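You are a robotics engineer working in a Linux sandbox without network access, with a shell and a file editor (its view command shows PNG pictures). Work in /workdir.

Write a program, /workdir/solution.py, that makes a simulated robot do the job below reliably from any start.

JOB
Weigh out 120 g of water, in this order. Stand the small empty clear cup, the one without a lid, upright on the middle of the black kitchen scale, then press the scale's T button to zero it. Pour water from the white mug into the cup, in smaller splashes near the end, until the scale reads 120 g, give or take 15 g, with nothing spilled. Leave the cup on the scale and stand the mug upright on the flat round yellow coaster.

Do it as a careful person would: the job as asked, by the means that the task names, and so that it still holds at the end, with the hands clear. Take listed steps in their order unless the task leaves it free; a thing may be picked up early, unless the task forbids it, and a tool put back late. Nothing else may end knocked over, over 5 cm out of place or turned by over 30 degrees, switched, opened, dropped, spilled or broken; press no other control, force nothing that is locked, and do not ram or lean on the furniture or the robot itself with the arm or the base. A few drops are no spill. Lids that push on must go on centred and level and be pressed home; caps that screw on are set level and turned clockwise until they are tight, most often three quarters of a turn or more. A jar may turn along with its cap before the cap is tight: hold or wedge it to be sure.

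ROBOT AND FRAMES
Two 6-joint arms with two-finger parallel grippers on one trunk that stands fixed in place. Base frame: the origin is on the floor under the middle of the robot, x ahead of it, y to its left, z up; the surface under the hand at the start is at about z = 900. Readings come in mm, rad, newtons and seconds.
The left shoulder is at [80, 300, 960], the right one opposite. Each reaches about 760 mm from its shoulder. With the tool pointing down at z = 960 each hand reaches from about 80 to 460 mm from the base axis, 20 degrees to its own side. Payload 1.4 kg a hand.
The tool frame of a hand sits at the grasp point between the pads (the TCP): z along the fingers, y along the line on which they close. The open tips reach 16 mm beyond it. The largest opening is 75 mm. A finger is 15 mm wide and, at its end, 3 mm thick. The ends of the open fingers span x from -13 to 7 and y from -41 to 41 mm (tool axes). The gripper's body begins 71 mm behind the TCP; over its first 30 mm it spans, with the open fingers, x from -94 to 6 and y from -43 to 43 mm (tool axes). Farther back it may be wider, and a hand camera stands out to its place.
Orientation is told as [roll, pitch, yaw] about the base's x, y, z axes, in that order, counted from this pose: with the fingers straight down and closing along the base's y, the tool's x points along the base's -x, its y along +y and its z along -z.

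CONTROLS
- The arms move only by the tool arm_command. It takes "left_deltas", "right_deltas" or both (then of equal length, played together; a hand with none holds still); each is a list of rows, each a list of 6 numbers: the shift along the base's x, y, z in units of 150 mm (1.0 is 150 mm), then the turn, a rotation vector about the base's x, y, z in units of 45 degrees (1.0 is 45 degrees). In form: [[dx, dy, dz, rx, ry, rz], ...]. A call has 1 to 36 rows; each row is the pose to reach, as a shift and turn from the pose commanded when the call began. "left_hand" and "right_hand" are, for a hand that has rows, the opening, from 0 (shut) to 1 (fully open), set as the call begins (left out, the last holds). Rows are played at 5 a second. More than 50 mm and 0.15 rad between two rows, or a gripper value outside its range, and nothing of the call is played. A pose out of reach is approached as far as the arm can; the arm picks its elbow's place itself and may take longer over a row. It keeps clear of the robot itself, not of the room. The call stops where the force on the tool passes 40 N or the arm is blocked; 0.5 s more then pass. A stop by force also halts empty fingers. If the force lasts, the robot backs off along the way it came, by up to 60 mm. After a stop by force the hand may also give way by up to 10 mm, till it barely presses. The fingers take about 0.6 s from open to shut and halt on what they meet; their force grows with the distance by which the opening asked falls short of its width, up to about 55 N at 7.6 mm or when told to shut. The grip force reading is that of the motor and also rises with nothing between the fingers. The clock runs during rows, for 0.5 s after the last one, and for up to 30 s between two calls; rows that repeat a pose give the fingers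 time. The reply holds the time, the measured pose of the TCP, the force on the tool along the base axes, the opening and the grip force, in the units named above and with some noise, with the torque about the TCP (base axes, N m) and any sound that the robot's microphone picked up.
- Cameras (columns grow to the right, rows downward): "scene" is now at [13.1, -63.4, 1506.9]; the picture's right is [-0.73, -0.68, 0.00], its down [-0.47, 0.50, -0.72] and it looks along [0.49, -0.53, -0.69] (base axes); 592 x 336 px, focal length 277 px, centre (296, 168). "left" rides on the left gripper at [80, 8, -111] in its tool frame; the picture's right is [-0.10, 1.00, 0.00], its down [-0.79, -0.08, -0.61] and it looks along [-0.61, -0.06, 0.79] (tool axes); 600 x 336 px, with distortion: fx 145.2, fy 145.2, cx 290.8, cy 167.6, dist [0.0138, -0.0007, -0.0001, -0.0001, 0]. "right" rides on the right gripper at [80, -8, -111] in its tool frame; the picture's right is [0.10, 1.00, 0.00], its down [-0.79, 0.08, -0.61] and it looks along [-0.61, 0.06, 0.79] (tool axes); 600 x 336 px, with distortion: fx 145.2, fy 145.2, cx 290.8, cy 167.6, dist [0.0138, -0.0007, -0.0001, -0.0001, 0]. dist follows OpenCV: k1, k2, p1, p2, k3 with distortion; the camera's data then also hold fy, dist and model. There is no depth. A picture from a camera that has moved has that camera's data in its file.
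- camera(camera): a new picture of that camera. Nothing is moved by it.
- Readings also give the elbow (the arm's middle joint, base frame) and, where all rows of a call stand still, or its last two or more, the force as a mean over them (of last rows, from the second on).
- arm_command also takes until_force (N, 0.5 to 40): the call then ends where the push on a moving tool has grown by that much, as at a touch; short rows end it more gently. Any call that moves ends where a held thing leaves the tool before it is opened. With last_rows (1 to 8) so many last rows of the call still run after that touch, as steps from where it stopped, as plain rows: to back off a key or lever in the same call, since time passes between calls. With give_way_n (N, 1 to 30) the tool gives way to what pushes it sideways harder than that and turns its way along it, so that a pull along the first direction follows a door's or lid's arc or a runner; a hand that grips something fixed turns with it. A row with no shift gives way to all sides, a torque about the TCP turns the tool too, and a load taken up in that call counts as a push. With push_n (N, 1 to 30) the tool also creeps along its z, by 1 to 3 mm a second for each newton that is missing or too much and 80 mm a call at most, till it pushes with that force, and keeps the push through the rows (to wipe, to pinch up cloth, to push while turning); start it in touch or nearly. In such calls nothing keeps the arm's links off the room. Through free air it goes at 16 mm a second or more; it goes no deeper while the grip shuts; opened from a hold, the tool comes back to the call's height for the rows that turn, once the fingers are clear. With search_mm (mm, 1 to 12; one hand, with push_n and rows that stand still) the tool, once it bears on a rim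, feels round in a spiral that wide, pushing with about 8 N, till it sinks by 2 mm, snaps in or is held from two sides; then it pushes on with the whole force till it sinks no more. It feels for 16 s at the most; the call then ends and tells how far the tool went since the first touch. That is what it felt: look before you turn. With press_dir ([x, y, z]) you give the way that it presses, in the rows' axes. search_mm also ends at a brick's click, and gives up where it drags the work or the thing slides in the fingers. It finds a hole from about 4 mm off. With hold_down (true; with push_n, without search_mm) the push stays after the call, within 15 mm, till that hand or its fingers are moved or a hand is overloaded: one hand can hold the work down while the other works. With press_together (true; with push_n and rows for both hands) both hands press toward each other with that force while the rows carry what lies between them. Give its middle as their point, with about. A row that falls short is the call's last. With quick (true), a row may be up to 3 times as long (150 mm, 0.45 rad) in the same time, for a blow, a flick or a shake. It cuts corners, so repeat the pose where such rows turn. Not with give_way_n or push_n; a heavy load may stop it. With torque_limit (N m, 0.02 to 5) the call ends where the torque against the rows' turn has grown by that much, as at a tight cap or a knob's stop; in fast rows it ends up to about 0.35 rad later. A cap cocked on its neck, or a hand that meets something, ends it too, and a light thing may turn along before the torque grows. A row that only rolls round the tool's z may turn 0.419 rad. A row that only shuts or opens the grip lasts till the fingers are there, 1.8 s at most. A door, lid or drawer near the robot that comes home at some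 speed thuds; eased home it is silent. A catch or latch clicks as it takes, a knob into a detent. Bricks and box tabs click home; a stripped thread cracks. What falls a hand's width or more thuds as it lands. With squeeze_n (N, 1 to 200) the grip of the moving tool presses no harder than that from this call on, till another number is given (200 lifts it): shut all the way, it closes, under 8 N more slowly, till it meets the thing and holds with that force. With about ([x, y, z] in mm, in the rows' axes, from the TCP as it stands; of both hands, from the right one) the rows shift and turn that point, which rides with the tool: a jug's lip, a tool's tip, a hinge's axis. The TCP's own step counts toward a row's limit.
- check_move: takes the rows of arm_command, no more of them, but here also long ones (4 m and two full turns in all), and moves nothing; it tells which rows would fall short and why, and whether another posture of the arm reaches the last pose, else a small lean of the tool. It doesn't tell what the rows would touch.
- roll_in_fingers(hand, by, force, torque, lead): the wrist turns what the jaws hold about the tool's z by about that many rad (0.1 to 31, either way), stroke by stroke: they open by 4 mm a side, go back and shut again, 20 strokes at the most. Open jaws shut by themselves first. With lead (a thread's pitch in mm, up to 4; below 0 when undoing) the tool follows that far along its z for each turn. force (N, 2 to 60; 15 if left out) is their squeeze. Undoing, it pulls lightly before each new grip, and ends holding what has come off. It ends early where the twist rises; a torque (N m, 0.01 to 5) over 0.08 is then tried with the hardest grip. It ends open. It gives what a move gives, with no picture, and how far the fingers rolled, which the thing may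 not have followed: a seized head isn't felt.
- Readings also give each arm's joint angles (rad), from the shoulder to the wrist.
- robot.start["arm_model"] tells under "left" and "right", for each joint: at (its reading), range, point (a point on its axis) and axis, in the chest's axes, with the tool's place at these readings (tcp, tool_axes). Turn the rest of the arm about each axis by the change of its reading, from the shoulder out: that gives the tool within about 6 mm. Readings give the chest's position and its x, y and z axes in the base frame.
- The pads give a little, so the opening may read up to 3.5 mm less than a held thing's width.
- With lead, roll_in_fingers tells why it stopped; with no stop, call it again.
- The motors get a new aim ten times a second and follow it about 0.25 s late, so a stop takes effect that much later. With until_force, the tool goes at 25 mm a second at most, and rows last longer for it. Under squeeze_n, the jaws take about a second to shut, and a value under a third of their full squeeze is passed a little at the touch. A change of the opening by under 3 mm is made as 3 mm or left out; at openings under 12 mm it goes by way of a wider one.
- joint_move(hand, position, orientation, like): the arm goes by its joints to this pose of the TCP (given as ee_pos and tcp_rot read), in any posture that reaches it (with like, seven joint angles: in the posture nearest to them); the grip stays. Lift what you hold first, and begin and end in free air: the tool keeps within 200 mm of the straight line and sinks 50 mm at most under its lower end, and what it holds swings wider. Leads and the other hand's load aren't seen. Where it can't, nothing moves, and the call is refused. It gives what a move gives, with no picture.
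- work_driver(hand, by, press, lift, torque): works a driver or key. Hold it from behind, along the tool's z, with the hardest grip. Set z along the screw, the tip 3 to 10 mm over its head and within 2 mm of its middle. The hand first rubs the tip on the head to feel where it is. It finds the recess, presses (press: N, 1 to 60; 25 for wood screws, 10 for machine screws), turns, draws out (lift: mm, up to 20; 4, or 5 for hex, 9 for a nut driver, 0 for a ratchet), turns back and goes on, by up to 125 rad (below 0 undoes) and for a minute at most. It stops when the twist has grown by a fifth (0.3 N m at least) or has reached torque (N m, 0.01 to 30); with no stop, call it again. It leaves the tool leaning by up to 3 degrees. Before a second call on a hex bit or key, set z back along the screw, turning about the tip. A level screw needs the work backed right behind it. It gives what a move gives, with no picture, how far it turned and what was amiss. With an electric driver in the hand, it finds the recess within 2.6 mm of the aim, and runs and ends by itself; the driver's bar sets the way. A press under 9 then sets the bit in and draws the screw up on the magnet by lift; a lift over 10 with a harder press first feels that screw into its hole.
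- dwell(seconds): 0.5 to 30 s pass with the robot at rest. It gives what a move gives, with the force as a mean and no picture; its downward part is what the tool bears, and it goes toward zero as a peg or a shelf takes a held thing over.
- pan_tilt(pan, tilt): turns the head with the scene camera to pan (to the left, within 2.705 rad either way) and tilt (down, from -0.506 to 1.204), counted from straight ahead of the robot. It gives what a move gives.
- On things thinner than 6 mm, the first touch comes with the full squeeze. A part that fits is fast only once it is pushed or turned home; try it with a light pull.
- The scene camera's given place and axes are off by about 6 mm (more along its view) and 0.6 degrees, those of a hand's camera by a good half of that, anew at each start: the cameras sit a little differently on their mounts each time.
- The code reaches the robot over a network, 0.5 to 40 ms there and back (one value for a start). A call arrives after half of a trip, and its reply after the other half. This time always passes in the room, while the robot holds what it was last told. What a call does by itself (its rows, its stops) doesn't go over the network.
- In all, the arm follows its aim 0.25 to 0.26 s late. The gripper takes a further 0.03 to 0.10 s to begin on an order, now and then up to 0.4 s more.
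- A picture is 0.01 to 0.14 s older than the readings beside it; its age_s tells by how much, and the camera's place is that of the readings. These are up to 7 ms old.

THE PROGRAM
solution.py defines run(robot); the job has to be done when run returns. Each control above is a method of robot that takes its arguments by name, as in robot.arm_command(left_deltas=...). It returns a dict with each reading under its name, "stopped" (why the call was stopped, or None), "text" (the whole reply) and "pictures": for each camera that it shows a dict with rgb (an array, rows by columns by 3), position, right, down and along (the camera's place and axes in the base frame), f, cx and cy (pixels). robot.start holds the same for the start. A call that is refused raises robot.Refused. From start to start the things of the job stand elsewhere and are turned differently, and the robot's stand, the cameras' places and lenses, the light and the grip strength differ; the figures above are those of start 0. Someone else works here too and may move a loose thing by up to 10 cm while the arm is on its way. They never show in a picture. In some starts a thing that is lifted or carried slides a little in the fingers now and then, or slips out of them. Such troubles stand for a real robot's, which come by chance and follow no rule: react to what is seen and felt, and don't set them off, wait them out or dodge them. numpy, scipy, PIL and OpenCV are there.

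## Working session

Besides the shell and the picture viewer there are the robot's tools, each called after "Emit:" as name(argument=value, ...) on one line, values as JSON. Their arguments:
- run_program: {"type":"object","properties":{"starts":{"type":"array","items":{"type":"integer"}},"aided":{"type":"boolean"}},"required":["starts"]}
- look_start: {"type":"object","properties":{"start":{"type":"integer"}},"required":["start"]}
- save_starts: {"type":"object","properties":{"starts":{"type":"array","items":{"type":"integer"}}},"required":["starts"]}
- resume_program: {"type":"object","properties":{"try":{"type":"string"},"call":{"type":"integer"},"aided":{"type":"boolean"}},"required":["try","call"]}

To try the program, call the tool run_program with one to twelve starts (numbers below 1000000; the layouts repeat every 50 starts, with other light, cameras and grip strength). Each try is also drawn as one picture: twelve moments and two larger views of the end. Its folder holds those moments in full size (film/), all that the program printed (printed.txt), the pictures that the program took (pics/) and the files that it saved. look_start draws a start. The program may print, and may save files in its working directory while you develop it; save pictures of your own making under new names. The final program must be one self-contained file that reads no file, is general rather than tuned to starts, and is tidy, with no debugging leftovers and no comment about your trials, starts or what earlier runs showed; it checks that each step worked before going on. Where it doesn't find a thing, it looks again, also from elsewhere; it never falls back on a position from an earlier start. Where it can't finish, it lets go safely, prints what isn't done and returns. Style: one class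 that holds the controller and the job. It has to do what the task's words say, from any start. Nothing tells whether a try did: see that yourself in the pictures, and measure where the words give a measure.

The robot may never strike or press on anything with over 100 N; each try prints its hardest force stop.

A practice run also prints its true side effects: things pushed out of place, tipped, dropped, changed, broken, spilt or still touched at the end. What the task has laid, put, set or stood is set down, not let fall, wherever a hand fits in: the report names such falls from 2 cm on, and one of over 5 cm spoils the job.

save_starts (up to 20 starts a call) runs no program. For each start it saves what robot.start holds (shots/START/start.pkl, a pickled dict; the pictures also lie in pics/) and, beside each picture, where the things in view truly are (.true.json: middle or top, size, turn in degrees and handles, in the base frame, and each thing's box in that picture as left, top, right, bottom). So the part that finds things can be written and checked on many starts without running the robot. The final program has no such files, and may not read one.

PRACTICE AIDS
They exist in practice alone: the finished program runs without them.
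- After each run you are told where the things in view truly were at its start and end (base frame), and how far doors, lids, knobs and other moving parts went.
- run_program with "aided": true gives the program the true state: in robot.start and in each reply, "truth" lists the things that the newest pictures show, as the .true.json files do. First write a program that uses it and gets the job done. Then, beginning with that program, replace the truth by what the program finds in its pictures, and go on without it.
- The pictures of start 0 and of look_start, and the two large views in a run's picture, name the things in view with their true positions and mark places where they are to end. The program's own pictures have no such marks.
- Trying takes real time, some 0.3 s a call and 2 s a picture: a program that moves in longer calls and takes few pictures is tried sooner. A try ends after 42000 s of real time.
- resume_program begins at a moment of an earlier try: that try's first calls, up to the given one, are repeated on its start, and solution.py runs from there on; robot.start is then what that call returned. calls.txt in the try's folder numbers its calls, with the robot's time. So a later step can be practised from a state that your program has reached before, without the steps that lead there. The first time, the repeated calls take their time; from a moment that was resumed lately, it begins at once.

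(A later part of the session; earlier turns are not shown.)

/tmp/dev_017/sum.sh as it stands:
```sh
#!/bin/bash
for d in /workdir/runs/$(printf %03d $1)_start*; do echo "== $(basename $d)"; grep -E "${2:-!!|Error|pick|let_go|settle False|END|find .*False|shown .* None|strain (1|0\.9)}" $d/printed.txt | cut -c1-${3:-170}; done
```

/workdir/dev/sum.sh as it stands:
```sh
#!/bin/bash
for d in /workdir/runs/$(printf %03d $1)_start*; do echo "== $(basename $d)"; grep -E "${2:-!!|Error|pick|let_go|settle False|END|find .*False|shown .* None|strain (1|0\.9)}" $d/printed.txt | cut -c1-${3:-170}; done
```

Emit:
run_program(starts=[243,143,217,226,229,201,210,242,292,142], aided=true)

```text
start 243: the program ran to its end; ended at 156 s after 124 calls; force stops 0; side effects: none; picture: runs/030_start243/film.png
truly, at the start (base frame, mm): rinsing cup middle [529.0, 272.0, 943.0], turned -1.0 degrees; kitchen scale pan top [648.0, -10.0, 918.0], turned -90.0 degrees; kitchen scale tare button middle [544.0, -65.0, 919.0], slid to -0.0 (shut 0.0, open 2.0); plastic mug middle [573.0, -228.0, 955.0], turned -110.0 degrees; round coaster middle [749.0, -202.0, 902.0], turned -60.0 degrees; kitchen scale middle [630.0, -10.0, 909.0], turned -90.0 degrees; gear bearing middle [760.0, -400.0, 907.0], turned -90.0 degrees; chick figurine middle [772.0, 380.0, 920.0], turned -60.0 degrees; fox figurine middle [767.0, 429.0, 925.0], turned -100.0 degrees; sponge middle [800.0, 290.0, 916.0]; penguin figurine middle [769.0, 489.0, 927.0], turned -70.0 degrees; sanding block middle [820.0, 180.0, 915.0], turned -2.0 degrees
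truly, at the end (base frame, mm): rinsing cup middle [652.0, -10.0, 961.0], turned -29.0 degrees; kitchen scale pan top [648.0, -10.0, 918.0], turned -90.0 degrees; kitchen scale tare button middle [544.0, -65.0, 919.0], slid to -0.0 (shut 0.0, open 2.0); plastic mug middle [732.0, -202.0, 959.0], turned -172.0 degrees; round coaster middle [749.0, -202.0, 902.0], turned -60.0 degrees
truly, parts that move: kitchen scale tare button slides from 0 (shut) to 2 (open) mm: -0 at the start, -0 to -0 on the way, -0 at the end; dryer heat dial turns from -45 (shut) to 45 (open) degrees: -45 at the start, -45 to -45 on the way, -45 at the end; dryer start button slides from 0 (shut) to 2 (open) mm: -0 at the start, -0 to -0 on the way, -0 at the end; green gear turns from 0 (shut) to 360 (open) degrees: -0 at the start, -0 to -0 on the way, -0 at the end; green gear turns from 0 (shut) to 360 (open) degrees: -0 at the start, -0 to -0 on the way, -0 at the end; green sun gear turns from 0 (shut) to 360 (open) degrees: 0 at the start, 0 to 0 on the way, 0 at the end; green gear turns from 0 (shut) to 360 (open) degrees: -0 at the start, -0 to -0 on the way, -0 at the end; green gear turns from 0 (shut) to 360 (open) degrees: -0 at the start, -0 to -0 on the way, -0 at the end

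start 143: the program ran to its end; ended at 159 s after 130 calls; force stops 0; side effects: none; picture: runs/030_start143/film.png
truly, at the start (base frame, mm): rinsing cup middle [529.0, 272.0, 943.0], turned -1.0 degrees; kitchen scale pan top [648.0, -10.0, 918.0], turned -90.0 degrees; kitchen scale tare button middle [544.0, -65.0, 919.0], slid to -0.0 (shut 0.0, open 2.0); plastic mug middle [573.0, -228.0, 955.0], turned -110.0 degrees; round coaster middle [749.0, -202.0, 902.0], turned -60.0 degrees; kitchen scale middle [630.0, -10.0, 909.0], turned -90.0 degrees; gear bearing middle [760.0, -400.0, 907.0], turned -90.0 degrees; chick figurine middle [772.0, 380.0, 920.0], turned -60.0 degrees; fox figurine middle [767.0, 429.0, 925.0], turned -100.0 degrees; sponge middle [800.0, 290.0, 916.0]; penguin figurine middle [769.0, 489.0, 927.0], turned -70.0 degrees; sanding block middle [820.0, 180.0, 915.0], turned -2.0 degrees
truly, at the end (base frame, mm): rinsing cup middle [650.0, -13.0, 961.0], turned -22.0 degrees; kitchen scale pan top [648.0, -10.0, 918.0], turned -90.0 degrees; kitchen scale tare button middle [544.0, -65.0, 919.0], slid to -0.0 (shut 0.0, open 2.0); plastic mug middle [735.0, -206.0, 959.0], turned -173.0 degrees; round coaster middle [751.0, -202.0, 902.0], turned -60.0 degrees
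truly, parts that move: kitchen scale tare button slides from 0 (shut) to 2 (open) mm: -0 at the start, -0 to -0 on the way, -0 at the end; dryer heat dial turns from -45 (shut) to 45 (open) degrees: -45 at the start, -45 to -45 on the way, -45 at the end; dryer start button slides from 0 (shut) to 2 (open) mm: -0 at the start, -0 to -0 on the way, -0 at the end; green gear turns from 0 (shut) to 360 (open) degrees: -0 at the start, -0 to -0 on the way, -0 at the end; green gear turns from 0 (shut) to 360 (open) degrees: -0 at the start, -0 to -0 on the way, -0 at the end; green sun gear turns from 0 (shut) to 360 (open) degrees: 0 at the start, 0 to 0 on the way, 0 at the end; green gear turns from 0 (shut) to 360 (open) degrees: -0 at the start, -0 to -0 on the way, -0 at the end; green gear turns from 0 (shut) to 360 (open) degrees: -0 at the start, -0 to -0 on the way, -0 at the end

start 217: the program ran to its end; ended at 157 s after 128 calls; force stops 0; side effects: none; picture: runs/030_start217/film.png
truly, at the start (base frame, mm): rinsing cup middle [508.0, 234.0, 943.0], turned -55.0 degrees; kitchen scale pan top [598.0, -60.0, 918.0], turned -90.0 degrees; kitchen scale tare button middle [494.0, -115.0, 919.0], slid to -0.0 (shut 0.0, open 2.0); plastic mug middle [513.0, -229.0, 955.0], turned -77.0 degrees; round coaster middle [699.0, -320.0, 902.0], turned 58.0 degrees; kitchen scale middle [580.0, -60.0, 909.0], turned -90.0 degrees; chick figurine middle [722.0, 330.0, 920.0], turned -60.0 degrees; fox figurine middle [717.0, 379.0, 925.0], turned -100.0 degrees; gear bearing middle [710.0, -450.0, 907.0], turned -90.0 degrees; penguin figurine middle [719.0, 439.0, 927.0], turned -70.0 degrees; sponge middle [750.0, 240.0, 916.0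]
truly, at the end (base frame, mm): rinsing cup middle [599.0, -63.0, 961.0], turned -82.0 degrees; kitchen scale pan top [598.0, -60.0, 918.0], turned -90.0 degrees; kitchen scale tare button middle [494.0, -115.0, 919.0], slid to -0.0 (shut 0.0, open 2.0); plastic mug middle [683.0, -318.0, 959.0], turned 178.0 degrees; round coaster middle [699.0, -320.0, 902.0], turned 58.0 degrees
truly, parts that move: kitchen scale tare button slides from 0 (shut) to 2 (open) mm: -0 at the start, -0 to -0 on the way, -0 at the end; dryer heat dial turns from -45 (shut) to 45 (open) degrees: -45 at the start, -45 to -45 on the way, -45 at the end; green gear turns from 0 (shut) to 360 (open) degrees: -0 at the start, -0 to -0 on the way, -0 at the end; green gear turns from 0 (shut) to 360 (open) degrees: -0 at the start, -0 to -0 on the way, -0 at the end; green sun gear turns from 0 (shut) to 360 (open) degrees: 0 at the start, 0 to 0 on the way, 0 at the end; green gear turns from 0 (shut) to 360 (open) degrees: -0 at the start, -0 to -0 on the way, -0 at the end; green gear turns from 0 (shut) to 360 (open) degrees: -0 at the start, -0 to -0 on the way, -0 at the end; green gear turns from 0 (shut) to 360 (open) degrees: -0 at the start, -0 to -0 on the way, -0 at the end

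start 226: the program ran to its end; ended at 126 s after 105 calls; force stops 0; side effects: none; picture: runs/030_start226/film.png
truly, at the start (base frame, mm): rinsing cup middle [498.0, 196.0, 943.0], turned 70.0 degrees; kitchen scale pan top [598.0, -60.0, 918.0], turned -90.0 degrees; kitchen scale tare button middle [494.0, -115.0, 919.0], slid to -0.0 (shut 0.0, open 2.0); plastic mug middle [508.0, -250.0, 955.0], turned -139.0 degrees; round coaster middle [701.0, -310.0, 902.0], turned -92.0 degrees; chick figurine middle [722.0, 330.0, 920.0], turned -60.0 degrees; fox figurine middle [717.0, 379.0, 925.0], turned -100.0 degrees; penguin figurine middle [719.0, 439.0, 927.0], turned -70.0 degrees; sponge middle [750.0, 240.0, 916.0]; kitchen scale middle [580.0, -60.0, 909.0], turned -90.0 degrees; gnome figurine middle [722.0, 495.0, 937.0], turned -105.0 degrees; owl figurine middle [718.0, 549.0, 930.0], turned -80.0 degrees; sanding block middle [770.0, 130.0, 915.0], turned -2.0 degrees; gear bearing middle [710.0, -450.0, 907.0], turned -90.0 degrees
truly, at the end (base frame, mm): rinsing cup middle [598.0, -61.0, 961.0], turned 46.0 degrees; kitchen scale pan top [598.0, -60.0, 918.0], turned -90.0 degrees; kitchen scale tare button middle [494.0, -115.0, 919.0], slid to -0.0 (shut 0.0, open 2.0); plastic mug middle [688.0, -308.0, 959.0], turned 179.0 degrees; round coaster middle [701.0, -310.0, 902.0], turned -92.0 degrees
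truly, parts that move: kitchen scale tare button slides from 0 (shut) to 2 (open) mm: -0 at the start, -0 to -0 on the way, -0 at the end; dryer heat dial turns from -45 (shut) to 45 (open) degrees: -45 at the start, -45 to -45 on the way, -45 at the end; green gear turns from 0 (shut) to 360 (open) degrees: -0 at the start, -0 to -0 on the way, -0 at the end; green gear turns from 0 (shut) to 360 (open) degrees: -0 at the start, -0 to -0 on the way, -0 at the end; green gear turns from 0 (shut) to 360 (open) degrees: -0 at the start, -0 to -0 on the way, -0 at the end; green sun gear turns from 0 (shut) to 360 (open) degrees: 0 at the start, 0 to 0 on the way, 0 at the end; green gear turns from 0 (shut) to 360 (open) degrees: -0 at the start, -0 to -0 on the way, -0 at the end; dryer start button slides from 0 (shut) to 2 (open) mm: -0 at the start, -0 to -0 on the way, -0 at the end

start 229: the program ran to its end; ended at 175 s after 136 calls; force stops 0; side effects: none; picture: runs/030_start229/film.png
truly, at the start (base frame, mm): rinsing cup middle [523.0, 321.0, 943.0], turned 21.0 degrees; kitchen scale pan top [648.0, 90.0, 918.0], turned -90.0 degrees; kitchen scale tare button middle [544.0, 35.0, 919.0], slid to -0.0 (shut 0.0, open 2.0); plastic mug middle [586.0, -213.0, 955.0], turned -42.0 degrees; round coaster middle [750.0, -111.0, 902.0], turned 6.0 degrees; gear bearing middle [760.0, -300.0, 907.0], turned -90.0 degrees; kitchen scale middle [630.0, 90.0, 909.0], turned -90.0 degrees; sorting tray middle [787.0, -430.0, 917.0], turned -90.0 degrees
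truly, at the end (base frame, mm): rinsing cup middle [652.0, 87.0, 961.0], turned 9.0 degrees; kitchen scale pan top [648.0, 90.0, 918.0], turned -90.0 degrees; plastic mug middle [732.0, -114.0, 959.0], turned -165.0 degrees; round coaster middle [750.0, -111.0, 902.0], turned 6.0 degrees
truly, parts that move: kitchen scale tare button slides from 0 (shut) to 2 (open) mm: -0 at the start, -0 to -0 on the way, -0 at the end; dryer heat dial turns from -45 (shut) to 45 (open) degrees: -45 at the start, -45 to -45 on the way, -45 at the end; dryer start button slides from 0 (shut) to 2 (open) mm: -0 at the start, -0 to -0 on the way, -0 at the end; dryer power switch slides from 0 (shut) to 9 (open) mm: 0 at the start, 0 to 0 on the way, 0 at the end; green gear turns from 0 (shut) to 360 (open) degrees: -0 at the start, -0 to -0 on the way, -0 at the end; green gear turns from 0 (shut) to 360 (open) degrees: -0 at the start, -0 to -0 on the way, -0 at the end; green sun gear turns from 0 (shut) to 360 (open) degrees: 0 at the start, 0 to 0 on the way, 0 at the end; green gear turns from 0 (shut) to 360 (open) degrees: -0 at the start, -0 to -0 on the way, -0 at the end

start 201: the program ran to its end; ended at 161 s after 127 calls; force stops 0; side effects: none; picture: runs/030_start201/film.png
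truly, at the start (base frame, mm): rinsing cup middle [589.0, 331.0, 943.0], turned -111.0 degrees; kitchen scale pan top [548.0, 90.0, 918.0], turned -90.0 degrees; kitchen scale tare button middle [444.0, 35.0, 919.0], slid to -0.0 (shut 0.0, open 2.0); plastic mug middle [446.0, -132.0, 955.0], turned 41.0 degrees; round coaster middle [638.0, -146.0, 902.0], turned -133.0 degrees; kitchen scale middle [530.0, 90.0, 909.0], turned -90.0 degrees; gear bearing middle [660.0, -300.0, 907.0], turned -90.0 degrees; sorting tray middle [687.0, -430.0, 917.0], turned -90.0 degrees; sponge middle [700.0, 390.0, 916.0]; chick figurine middle [672.0, 480.0, 920.0], turned -60.0 degrees; sanding block middle [720.0, 280.0, 915.0], turned -2.0 degrees; fox figurine middle [667.0, 529.0, 925.0], turned -100.0 degrees; plastic scraper middle [725.0, 212.0, 906.0], turned -90.0 degrees
truly, at the end (base frame, mm): rinsing cup middle [553.0, 87.0, 961.0], turned -138.0 degrees; kitchen scale pan top [548.0, 90.0, 918.0], turned -90.0 degrees; kitchen scale tare button middle [444.0, 35.0, 919.0], slid to -0.0 (shut 0.0, open 2.0); plastic mug middle [618.0, -154.0, 959.0], turned -164.0 degrees; round coaster middle [638.0, -146.0, 902.0], turned -133.0 degrees
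truly, parts that move: kitchen scale tare button slides from 0 (shut) to 2 (open) mm: -0 at the start, -0 to -0 on the way, -0 at the end; dryer heat dial turns from -45 (shut) to 45 (open) degrees: -45 at the start, -45 to -45 on the way, -45 at the end; dryer start button slides from 0 (shut) to 2 (open) mm: -0 at the start, -0 to -0 on the way, -0 at the end; dryer lid turns from 0 (shut) to 100 (open) degrees: -0 at the start, -0 to -0 on the way, -0 at the end; green sun gear turns from 0 (shut) to 360 (open) degrees: 0 at the start, 0 to 0 on the way, 0 at the end; dryer power switch slides from 0 (shut) to 9 (open) mm: 0 at the start, 0 to 0 on the way, 0 at the end; green gear turns from 0 (shut) to 360 (open) degrees: -0 at the start, -0 to -0 on the way, -0 at the end; green gear turns from 0 (shut) to 360 (open) degrees: -0 at the start, -0 to -0 on the way, -0 at the end

start 210: the program ran to its end; ended at 150 s after 120 calls; force stops 0; side effects: none; picture: runs/030_start210/film.png
truly, at the start (base frame, mm): rinsing cup middle [563.0, 183.0, 943.0], turned 50.0 degrees; kitchen scale pan top [548.0, -10.0, 918.0], turned -90.0 degrees; kitchen scale tare button middle [444.0, -65.0, 919.0], slid to -0.0 (shut 0.0, open 2.0); plastic mug middle [520.0, -303.0, 955.0], turned -94.0 degrees; round coaster middle [672.0, -267.0, 902.0], turned -96.0 degrees; gear bearing middle [660.0, -400.0, 907.0], turned -90.0 degrees; kitchen scale middle [530.0, -10.0, 909.0], turned -90.0 degrees; chick figurine middle [672.0, 380.0, 920.0], turned -60.0 degrees; fox figurine middle [667.0, 429.0, 925.0], turned -100.0 degrees; sponge middle [700.0, 290.0, 916.0]; penguin figurine middle [669.0, 489.0, 927.0], turned -70.0 degrees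; sanding block middle [720.0, 180.0, 915.0], turned -2.0 degrees; gnome figurine middle [672.0, 545.0, 937.0], turned -105.0 degrees; sorting tray middle [687.0, -530.0, 917.0], turned -90.0 degrees; dryer heat dial middle [751.0, -330.0, 944.0], turned to -45.0 degrees (shut -45.0, open 45.0)
truly, at the end (base frame, mm): rinsing cup middle [550.0, -12.0, 961.0], turned 31.0 degrees; kitchen scale pan top [548.0, -10.0, 918.0], turned -90.0 degrees; kitchen scale tare button middle [444.0, -65.0, 919.0], slid to -0.0 (shut 0.0, open 2.0); plastic mug middle [648.0, -267.0, 959.0], turned -177.0 degrees; round coaster middle [672.0, -267.0, 902.0], turned -96.0 degrees
truly, parts that move: kitchen scale tare button slides from 0 (shut) to 2 (open) mm: -0 at the start, -0 to -0 on the way, -0 at the end; dryer heat dial turns from -45 (shut) to 45 (open) degrees: -45 at the start, -45 to -45 on the way, -45 at the end; green gear turns from 0 (shut) to 360 (open) degrees: -0 at the start, -0 to -0 on the way, -0 at the end; green gear turns from 0 (shut) to 360 (open) degrees: -0 at the start, -0 to -0 on the way, -0 at the end; green sun gear turns from 0 (shut) to 360 (open) degrees: 0 at the start, 0 to 0 on the way, 0 at the end; green gear turns from 0 (shut) to 360 (open) degrees: -0 at the start, -0 to -0 on the way, -0 at the end; green gear turns from 0 (shut) to 360 (open) degrees: -0 at the start, -0 to -0 on the way, -0 at the end; green gear turns from 0 (shut) to 360 (open) degrees: -0 at the start, -0 to -0 on the way, -0 at the end

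start 242: the program ran to its end; ended at 119 s after 98 calls; force stops 0; side effects: none; picture: runs/030_start242/film.png
truly, at the start (base frame, mm): rinsing cup middle [629.0, 184.0, 943.0], turned 126.0 degrees; kitchen scale pan top [748.0, -10.0, 918.0], turned -90.0 degrees; kitchen scale tare button middle [644.0, -65.0, 919.0], slid to -0.0 (shut 0.0, open 2.0); plastic mug middle [662.0, -161.0, 955.0], turned -170.0 degrees; round coaster middle [823.0, -255.0, 902.0], turned -60.0 degrees; kitchen scale middle [730.0, -10.0, 909.0], turned -90.0 degrees
truly, at the end (base frame, mm): rinsing cup middle [748.0, -14.0, 961.0], turned 107.0 degrees; kitchen scale pan top [748.0, -10.0, 918.0], turned -90.0 degrees; kitchen scale tare button middle [644.0, -65.0, 919.0], slid to -0.0 (shut 0.0, open 2.0); plastic mug middle [804.0, -258.0, 959.0], turned -178.0 degrees; round coaster middle [823.0, -255.0, 902.0], turned -60.0 degrees
truly, parts that move: kitchen scale tare button slides from 0 (shut) to 2 (open) mm: -0 at the start, -0 to -0 on the way, -0 at the end; dryer heat dial turns from -45 (shut) to 45 (open) degrees: -45 at the start, -45 to -45 on the way, -45 at the end; green sun gear turns from 0 (shut) to 360 (open) degrees: 0 at the start, 0 to 0 on the way, 0 at the end; dryer power switch slides from 0 (shut) to 9 (open) mm: 0 at the start, 0 to 0 on the way, 0 at the end; dryer start button slides from 0 (shut) to 2 (open) mm: -0 at the start, -0 to -0 on the way, -0 at the end; green gear turns from 0 (shut) to 360 (open) degrees: -0 at the start, -0 to -0 on the way, -0 at the end; green gear turns from 0 (shut) to 360 (open) degrees: -0 at the start, -0 to -0 on the way, -0 at the end; green gear turns from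 0 (shut) to 360 (open) degrees: -0 at the start, -0 to -0 on the way, -0 at the end

start 292: the program ran to its end; ended at 161 s after 124 calls; force stops 0; side effects: none; picture: runs/030_start292/film.png
truly, at the start (base frame, mm): rinsing cup middle [629.0, 184.0, 943.0], turned 126.0 degrees; kitchen scale pan top [748.0, -10.0, 918.0], turned -90.0 degrees; kitchen scale tare button middle [644.0, -65.0, 919.0], slid to -0.0 (shut 0.0, open 2.0); plastic mug middle [662.0, -161.0, 955.0], turned -170.0 degrees; round coaster middle [823.0, -255.0, 902.0], turned -60.0 degrees; kitchen scale middle [730.0, -10.0, 909.0], turned -90.0 degrees
truly, at the end (base frame, mm): rinsing cup middle [741.0, -14.0, 961.0], turned 135.0 degrees; kitchen scale pan top [748.0, -10.0, 918.0], turned -90.0 degrees; kitchen scale tare button middle [644.0, -65.0, 919.0], slid to -0.0 (shut 0.0, open 2.0); plastic mug middle [812.0, -255.0, 959.0], turned -179.0 degrees; round coaster middle [824.0, -255.0, 902.0], turned -60.0 degrees
truly, parts that move: kitchen scale tare button slides from 0 (shut) to 2 (open) mm: -0 at the start, -0 to -0 on the way, -0 at the end; dryer heat dial turns from -45 (shut) to 45 (open) degrees: -45 at the start, -45 to -45 on the way, -45 at the end; green sun gear turns from 0 (shut) to 360 (open) degrees: 0 at the start, 0 to 0 on the way, 0 at the end; dryer power switch slides from 0 (shut) to 9 (open) mm: 0 at the start, 0 to 0 on the way, 0 at the end; dryer start button slides from 0 (shut) to 2 (open) mm: -0 at the start, -0 to -0 on the way, -0 at the end; green gear turns from 0 (shut) to 360 (open) degrees: -0 at the start, -0 to -0 on the way, -0 at the end; green gear turns from 0 (shut) to 360 (open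) degrees: -0 at the start, -0 to -0 on the way, -0 at the end; green gear turns from 0 (shut) to 360 (open) degrees: -0 at the start, -0 to -0 on the way, -0 at the end

start 142: the program ran to its end; ended at 128 s after 104 calls; force stops 0; side effects: none; picture: runs/030_start142/film.png
truly, at the start (base frame, mm): rinsing cup middle [629.0, 184.0, 943.0], turned 126.0 degrees; kitchen scale pan top [748.0, -10.0, 918.0], turned -90.0 degrees; kitchen scale tare button middle [644.0, -65.0, 919.0], slid to -0.0 (shut 0.0, open 2.0); plastic mug middle [662.0, -161.0, 955.0], turned -170.0 degrees; round coaster middle [823.0, -255.0, 902.0], turned -60.0 degrees; kitchen scale middle [730.0, -10.0, 909.0], turned -90.0 degrees
truly, at the end (base frame, mm): rinsing cup middle [750.0, -14.0, 961.0], turned 103.0 degrees; kitchen scale pan top [748.0, -10.0, 918.0], turned -90.0 degrees; kitchen scale tare button middle [644.0, -65.0, 919.0], slid to -0.0 (shut 0.0, open 2.0); plastic mug middle [811.0, -258.0, 959.0], turned -178.0 degrees; round coaster middle [825.0, -255.0, 902.0], turned -60.0 degrees
truly, parts that move: kitchen scale tare button slides from 0 (shut) to 2 (open) mm: -0 at the start, -0 to -0 on the way, -0 at the end; dryer heat dial turns from -45 (shut) to 45 (open) degrees: -45 at the start, -45 to -45 on the way, -45 at the end; green sun gear turns from 0 (shut) to 360 (open) degrees: 0 at the start, 0 to 0 on the way, 0 at the end; dryer power switch slides from 0 (shut) to 9 (open) mm: 0 at the start, 0 to 0 on the way, 0 at the end; dryer start button slides from 0 (shut) to 2 (open) mm: -0 at the start, -0 to -0 on the way, -0 at the end; green gear turns from 0 (shut) to 360 (open) degrees: -0 at the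 start, -0 to -0 on the way, -0 at the end; green gear turns from 0 (shut) to 360 (open) degrees: -0 at the start, -0 to -0 on the way, -0 at the end; green gear turns from 0 (shut) to 360 (open) degrees: -0 at the start, -0 to -0 on the way, -0 at the end
```

```bash
cd /workdir && ./build final; dev/sum.sh 30 'OFF|!!|carry cup|let_go cup|settle False|Done|Not done|Stopped' 120; awk 'length>120' solution.py | wc -l; grep -n "truth\|pickle\|open(\|imwrite" solution.py
```

```text
1509 solution.py
== 030_start142
 36  46.0  carry cup [ 715.  -10. 1019.] az -24 pitch 74 strain 1.20
 51  64.0 let_go cup ([733.0, -2.0, 966.0], 12, [914.0, 1018.0]) [5.3, -2.8, -0.3]
 56  75.6 OFF first 0 est [ 3.  -4.2] true [ 2. -4.]
 56  75.6 OFF end est [ 3.  -4.2] true [ 2. -4.]
Done: the scale shows 120 g.
== 030_start143
 34  42.3  carry cup [ 652.  -12. 1007.] az -26 pitch 61 strain 0.95
 53  63.8 let_go cup ([646.0, -9.0, 964.0], 7, [917.0, 1011.0]) [7.3, -2.6, 2.2]
 58  75.1 OFF first -11 est [ 2.4 -1.7] true [ 2. -3.]
 58  75.1 OFF end est [ 2.4 -1.7] true [ 2. -3.]
Done: the scale shows 120 g.
== 030_start201
 35  42.7  carry cup [561.  83. 994.] az -23 pitch 62 strain 0.00
 52  61.0 let_go cup ([556.0, 88.0, 965.0], 1, [921.0, 1008.0]) [-0.8, -0.4, 2.3]
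 57  71.2 OFF first 10 est [ 4.4 -0.9] true [ 5. -3.]
 57  71.2 OFF end est [ 4.4 -0.9] true [ 5. -3.]
Done: the scale shows 120 g.
== 030_start210
 36  44.5  carry cup [548.  -6. 988.] az -32 pitch 60 strain 0.00
 48  58.8 let_go cup ([550.0, -11.0, 965.0], 1, [921.0, 1008.0]) [0.3, -0.1, 1.9]
 53  69.8 OFF first 10 est [ 2.8 -3. ] true [ 2. -2.]
 53  69.8 OFF end est [ 2.8 -3. ] true [ 2. -2.]
Done: the scale shows 120 g.
== 030_start217
 31  39.0  carry cup [ 590.  -62. 1000.] az -37 pitch 53 strain 1.07
 54  62.5 let_go cup ([594.0, -60.0, 965.0], 5, [919.0, 1012.0]) [4.1, -3.1, 1.0]
 59  74.0 OFF first -14 est [ 0.9 -2.8] true [ 1. -3.]
 59  74.0 OFF end est [ 0.9 -2.8] true [ 1. -3.]
Done: the scale shows 120 g.
== 030_start226
 36  43.0  carry cup [ 602.  -61. 1002.] az -37 pitch 56 strain 1.00
 54  63.1 let_go cup ([594.0, -58.0, 965.0], 6, [919.0, 1011.0]) [7.6, -3.8, 1.3]
 59  74.6 OFF first -14 est [ 1.5 -1.3] true [ 0. -1.]
 59  74.6 OFF end est [ 1.5 -1.3] true [ 0. -1.]
Done: the scale shows 120 g.
== 030_start229
 35  42.5  carry cup [645.  85. 997.] az -11 pitch 49 strain 1.06
 52  61.5 let_go cup ([650.0, 87.0, 962.0], 2, [917.0, 1006.0]) [7.7, -2.6, 2.2]
 57  72.1 OFF first -16 est [ 4.4 -1.5] true [ 4. -3.]
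 57  72.1 OFF end est [ 4.4 -1.5] true [ 4. -3.]
125 156.9   settle False right 6 [-5.6 -0.3 -8.7] [ 0.3 -1.4  0.2]
129 162.3   settle False right 3 [ -7.9  -2.9 -17.2] [ 0.2 -0.7 -0.1]
Done: the scale shows 120 g.
== 030_start242
 31  39.3  carry cup [ 714.   -2. 1019.] az -24 pitch 74 strain 1.14
 45  55.8 let_go cup ([731.0, -1.0, 967.0], 12, [915.0, 1020.0]) [9.1, -3.8, -0.3]
 50  67.0 OFF first 0 est [ 1.5 -3. ] true [ 0. -4.]
 50  67.0 OFF end est [ 1.5 -3. ] true [ 0. -4.]
Done: the scale shows 120 g.
== 030_start243
 32  40.9  carry cup [ 650.   -5. 1002.] az -26 pitch 60 strain 0.92
 50  62.2 let_go cup ([643.0, -7.0, 965.0], 10, [917.0, 1014.0]) [6.3, -3.5, 1.2]
 55  73.7 OFF first -11 est [3.2 0.2] true [4. 0.]
 55  73.7 OFF end est [3.2 0.2] true [4. 0.]
Done: the scale shows 120 g.
== 030_start292
 34  56.5 OFF first 0 est [-37.7 142.1] true [-36. 142.]
 56  78.9  carry cup [ 716.    3. 1019.] az -24 pitch 74 strain 1.11
 70  94.1 let_go cup ([726.0, -3.0, 967.0], 16, [913.0, 1022.0]) [8.9, -4.7, 0.5]
 75 105.6 OFF end est [-11.4   0.6] true [-7. -4.]
Done: the scale shows 120 g.
0
```

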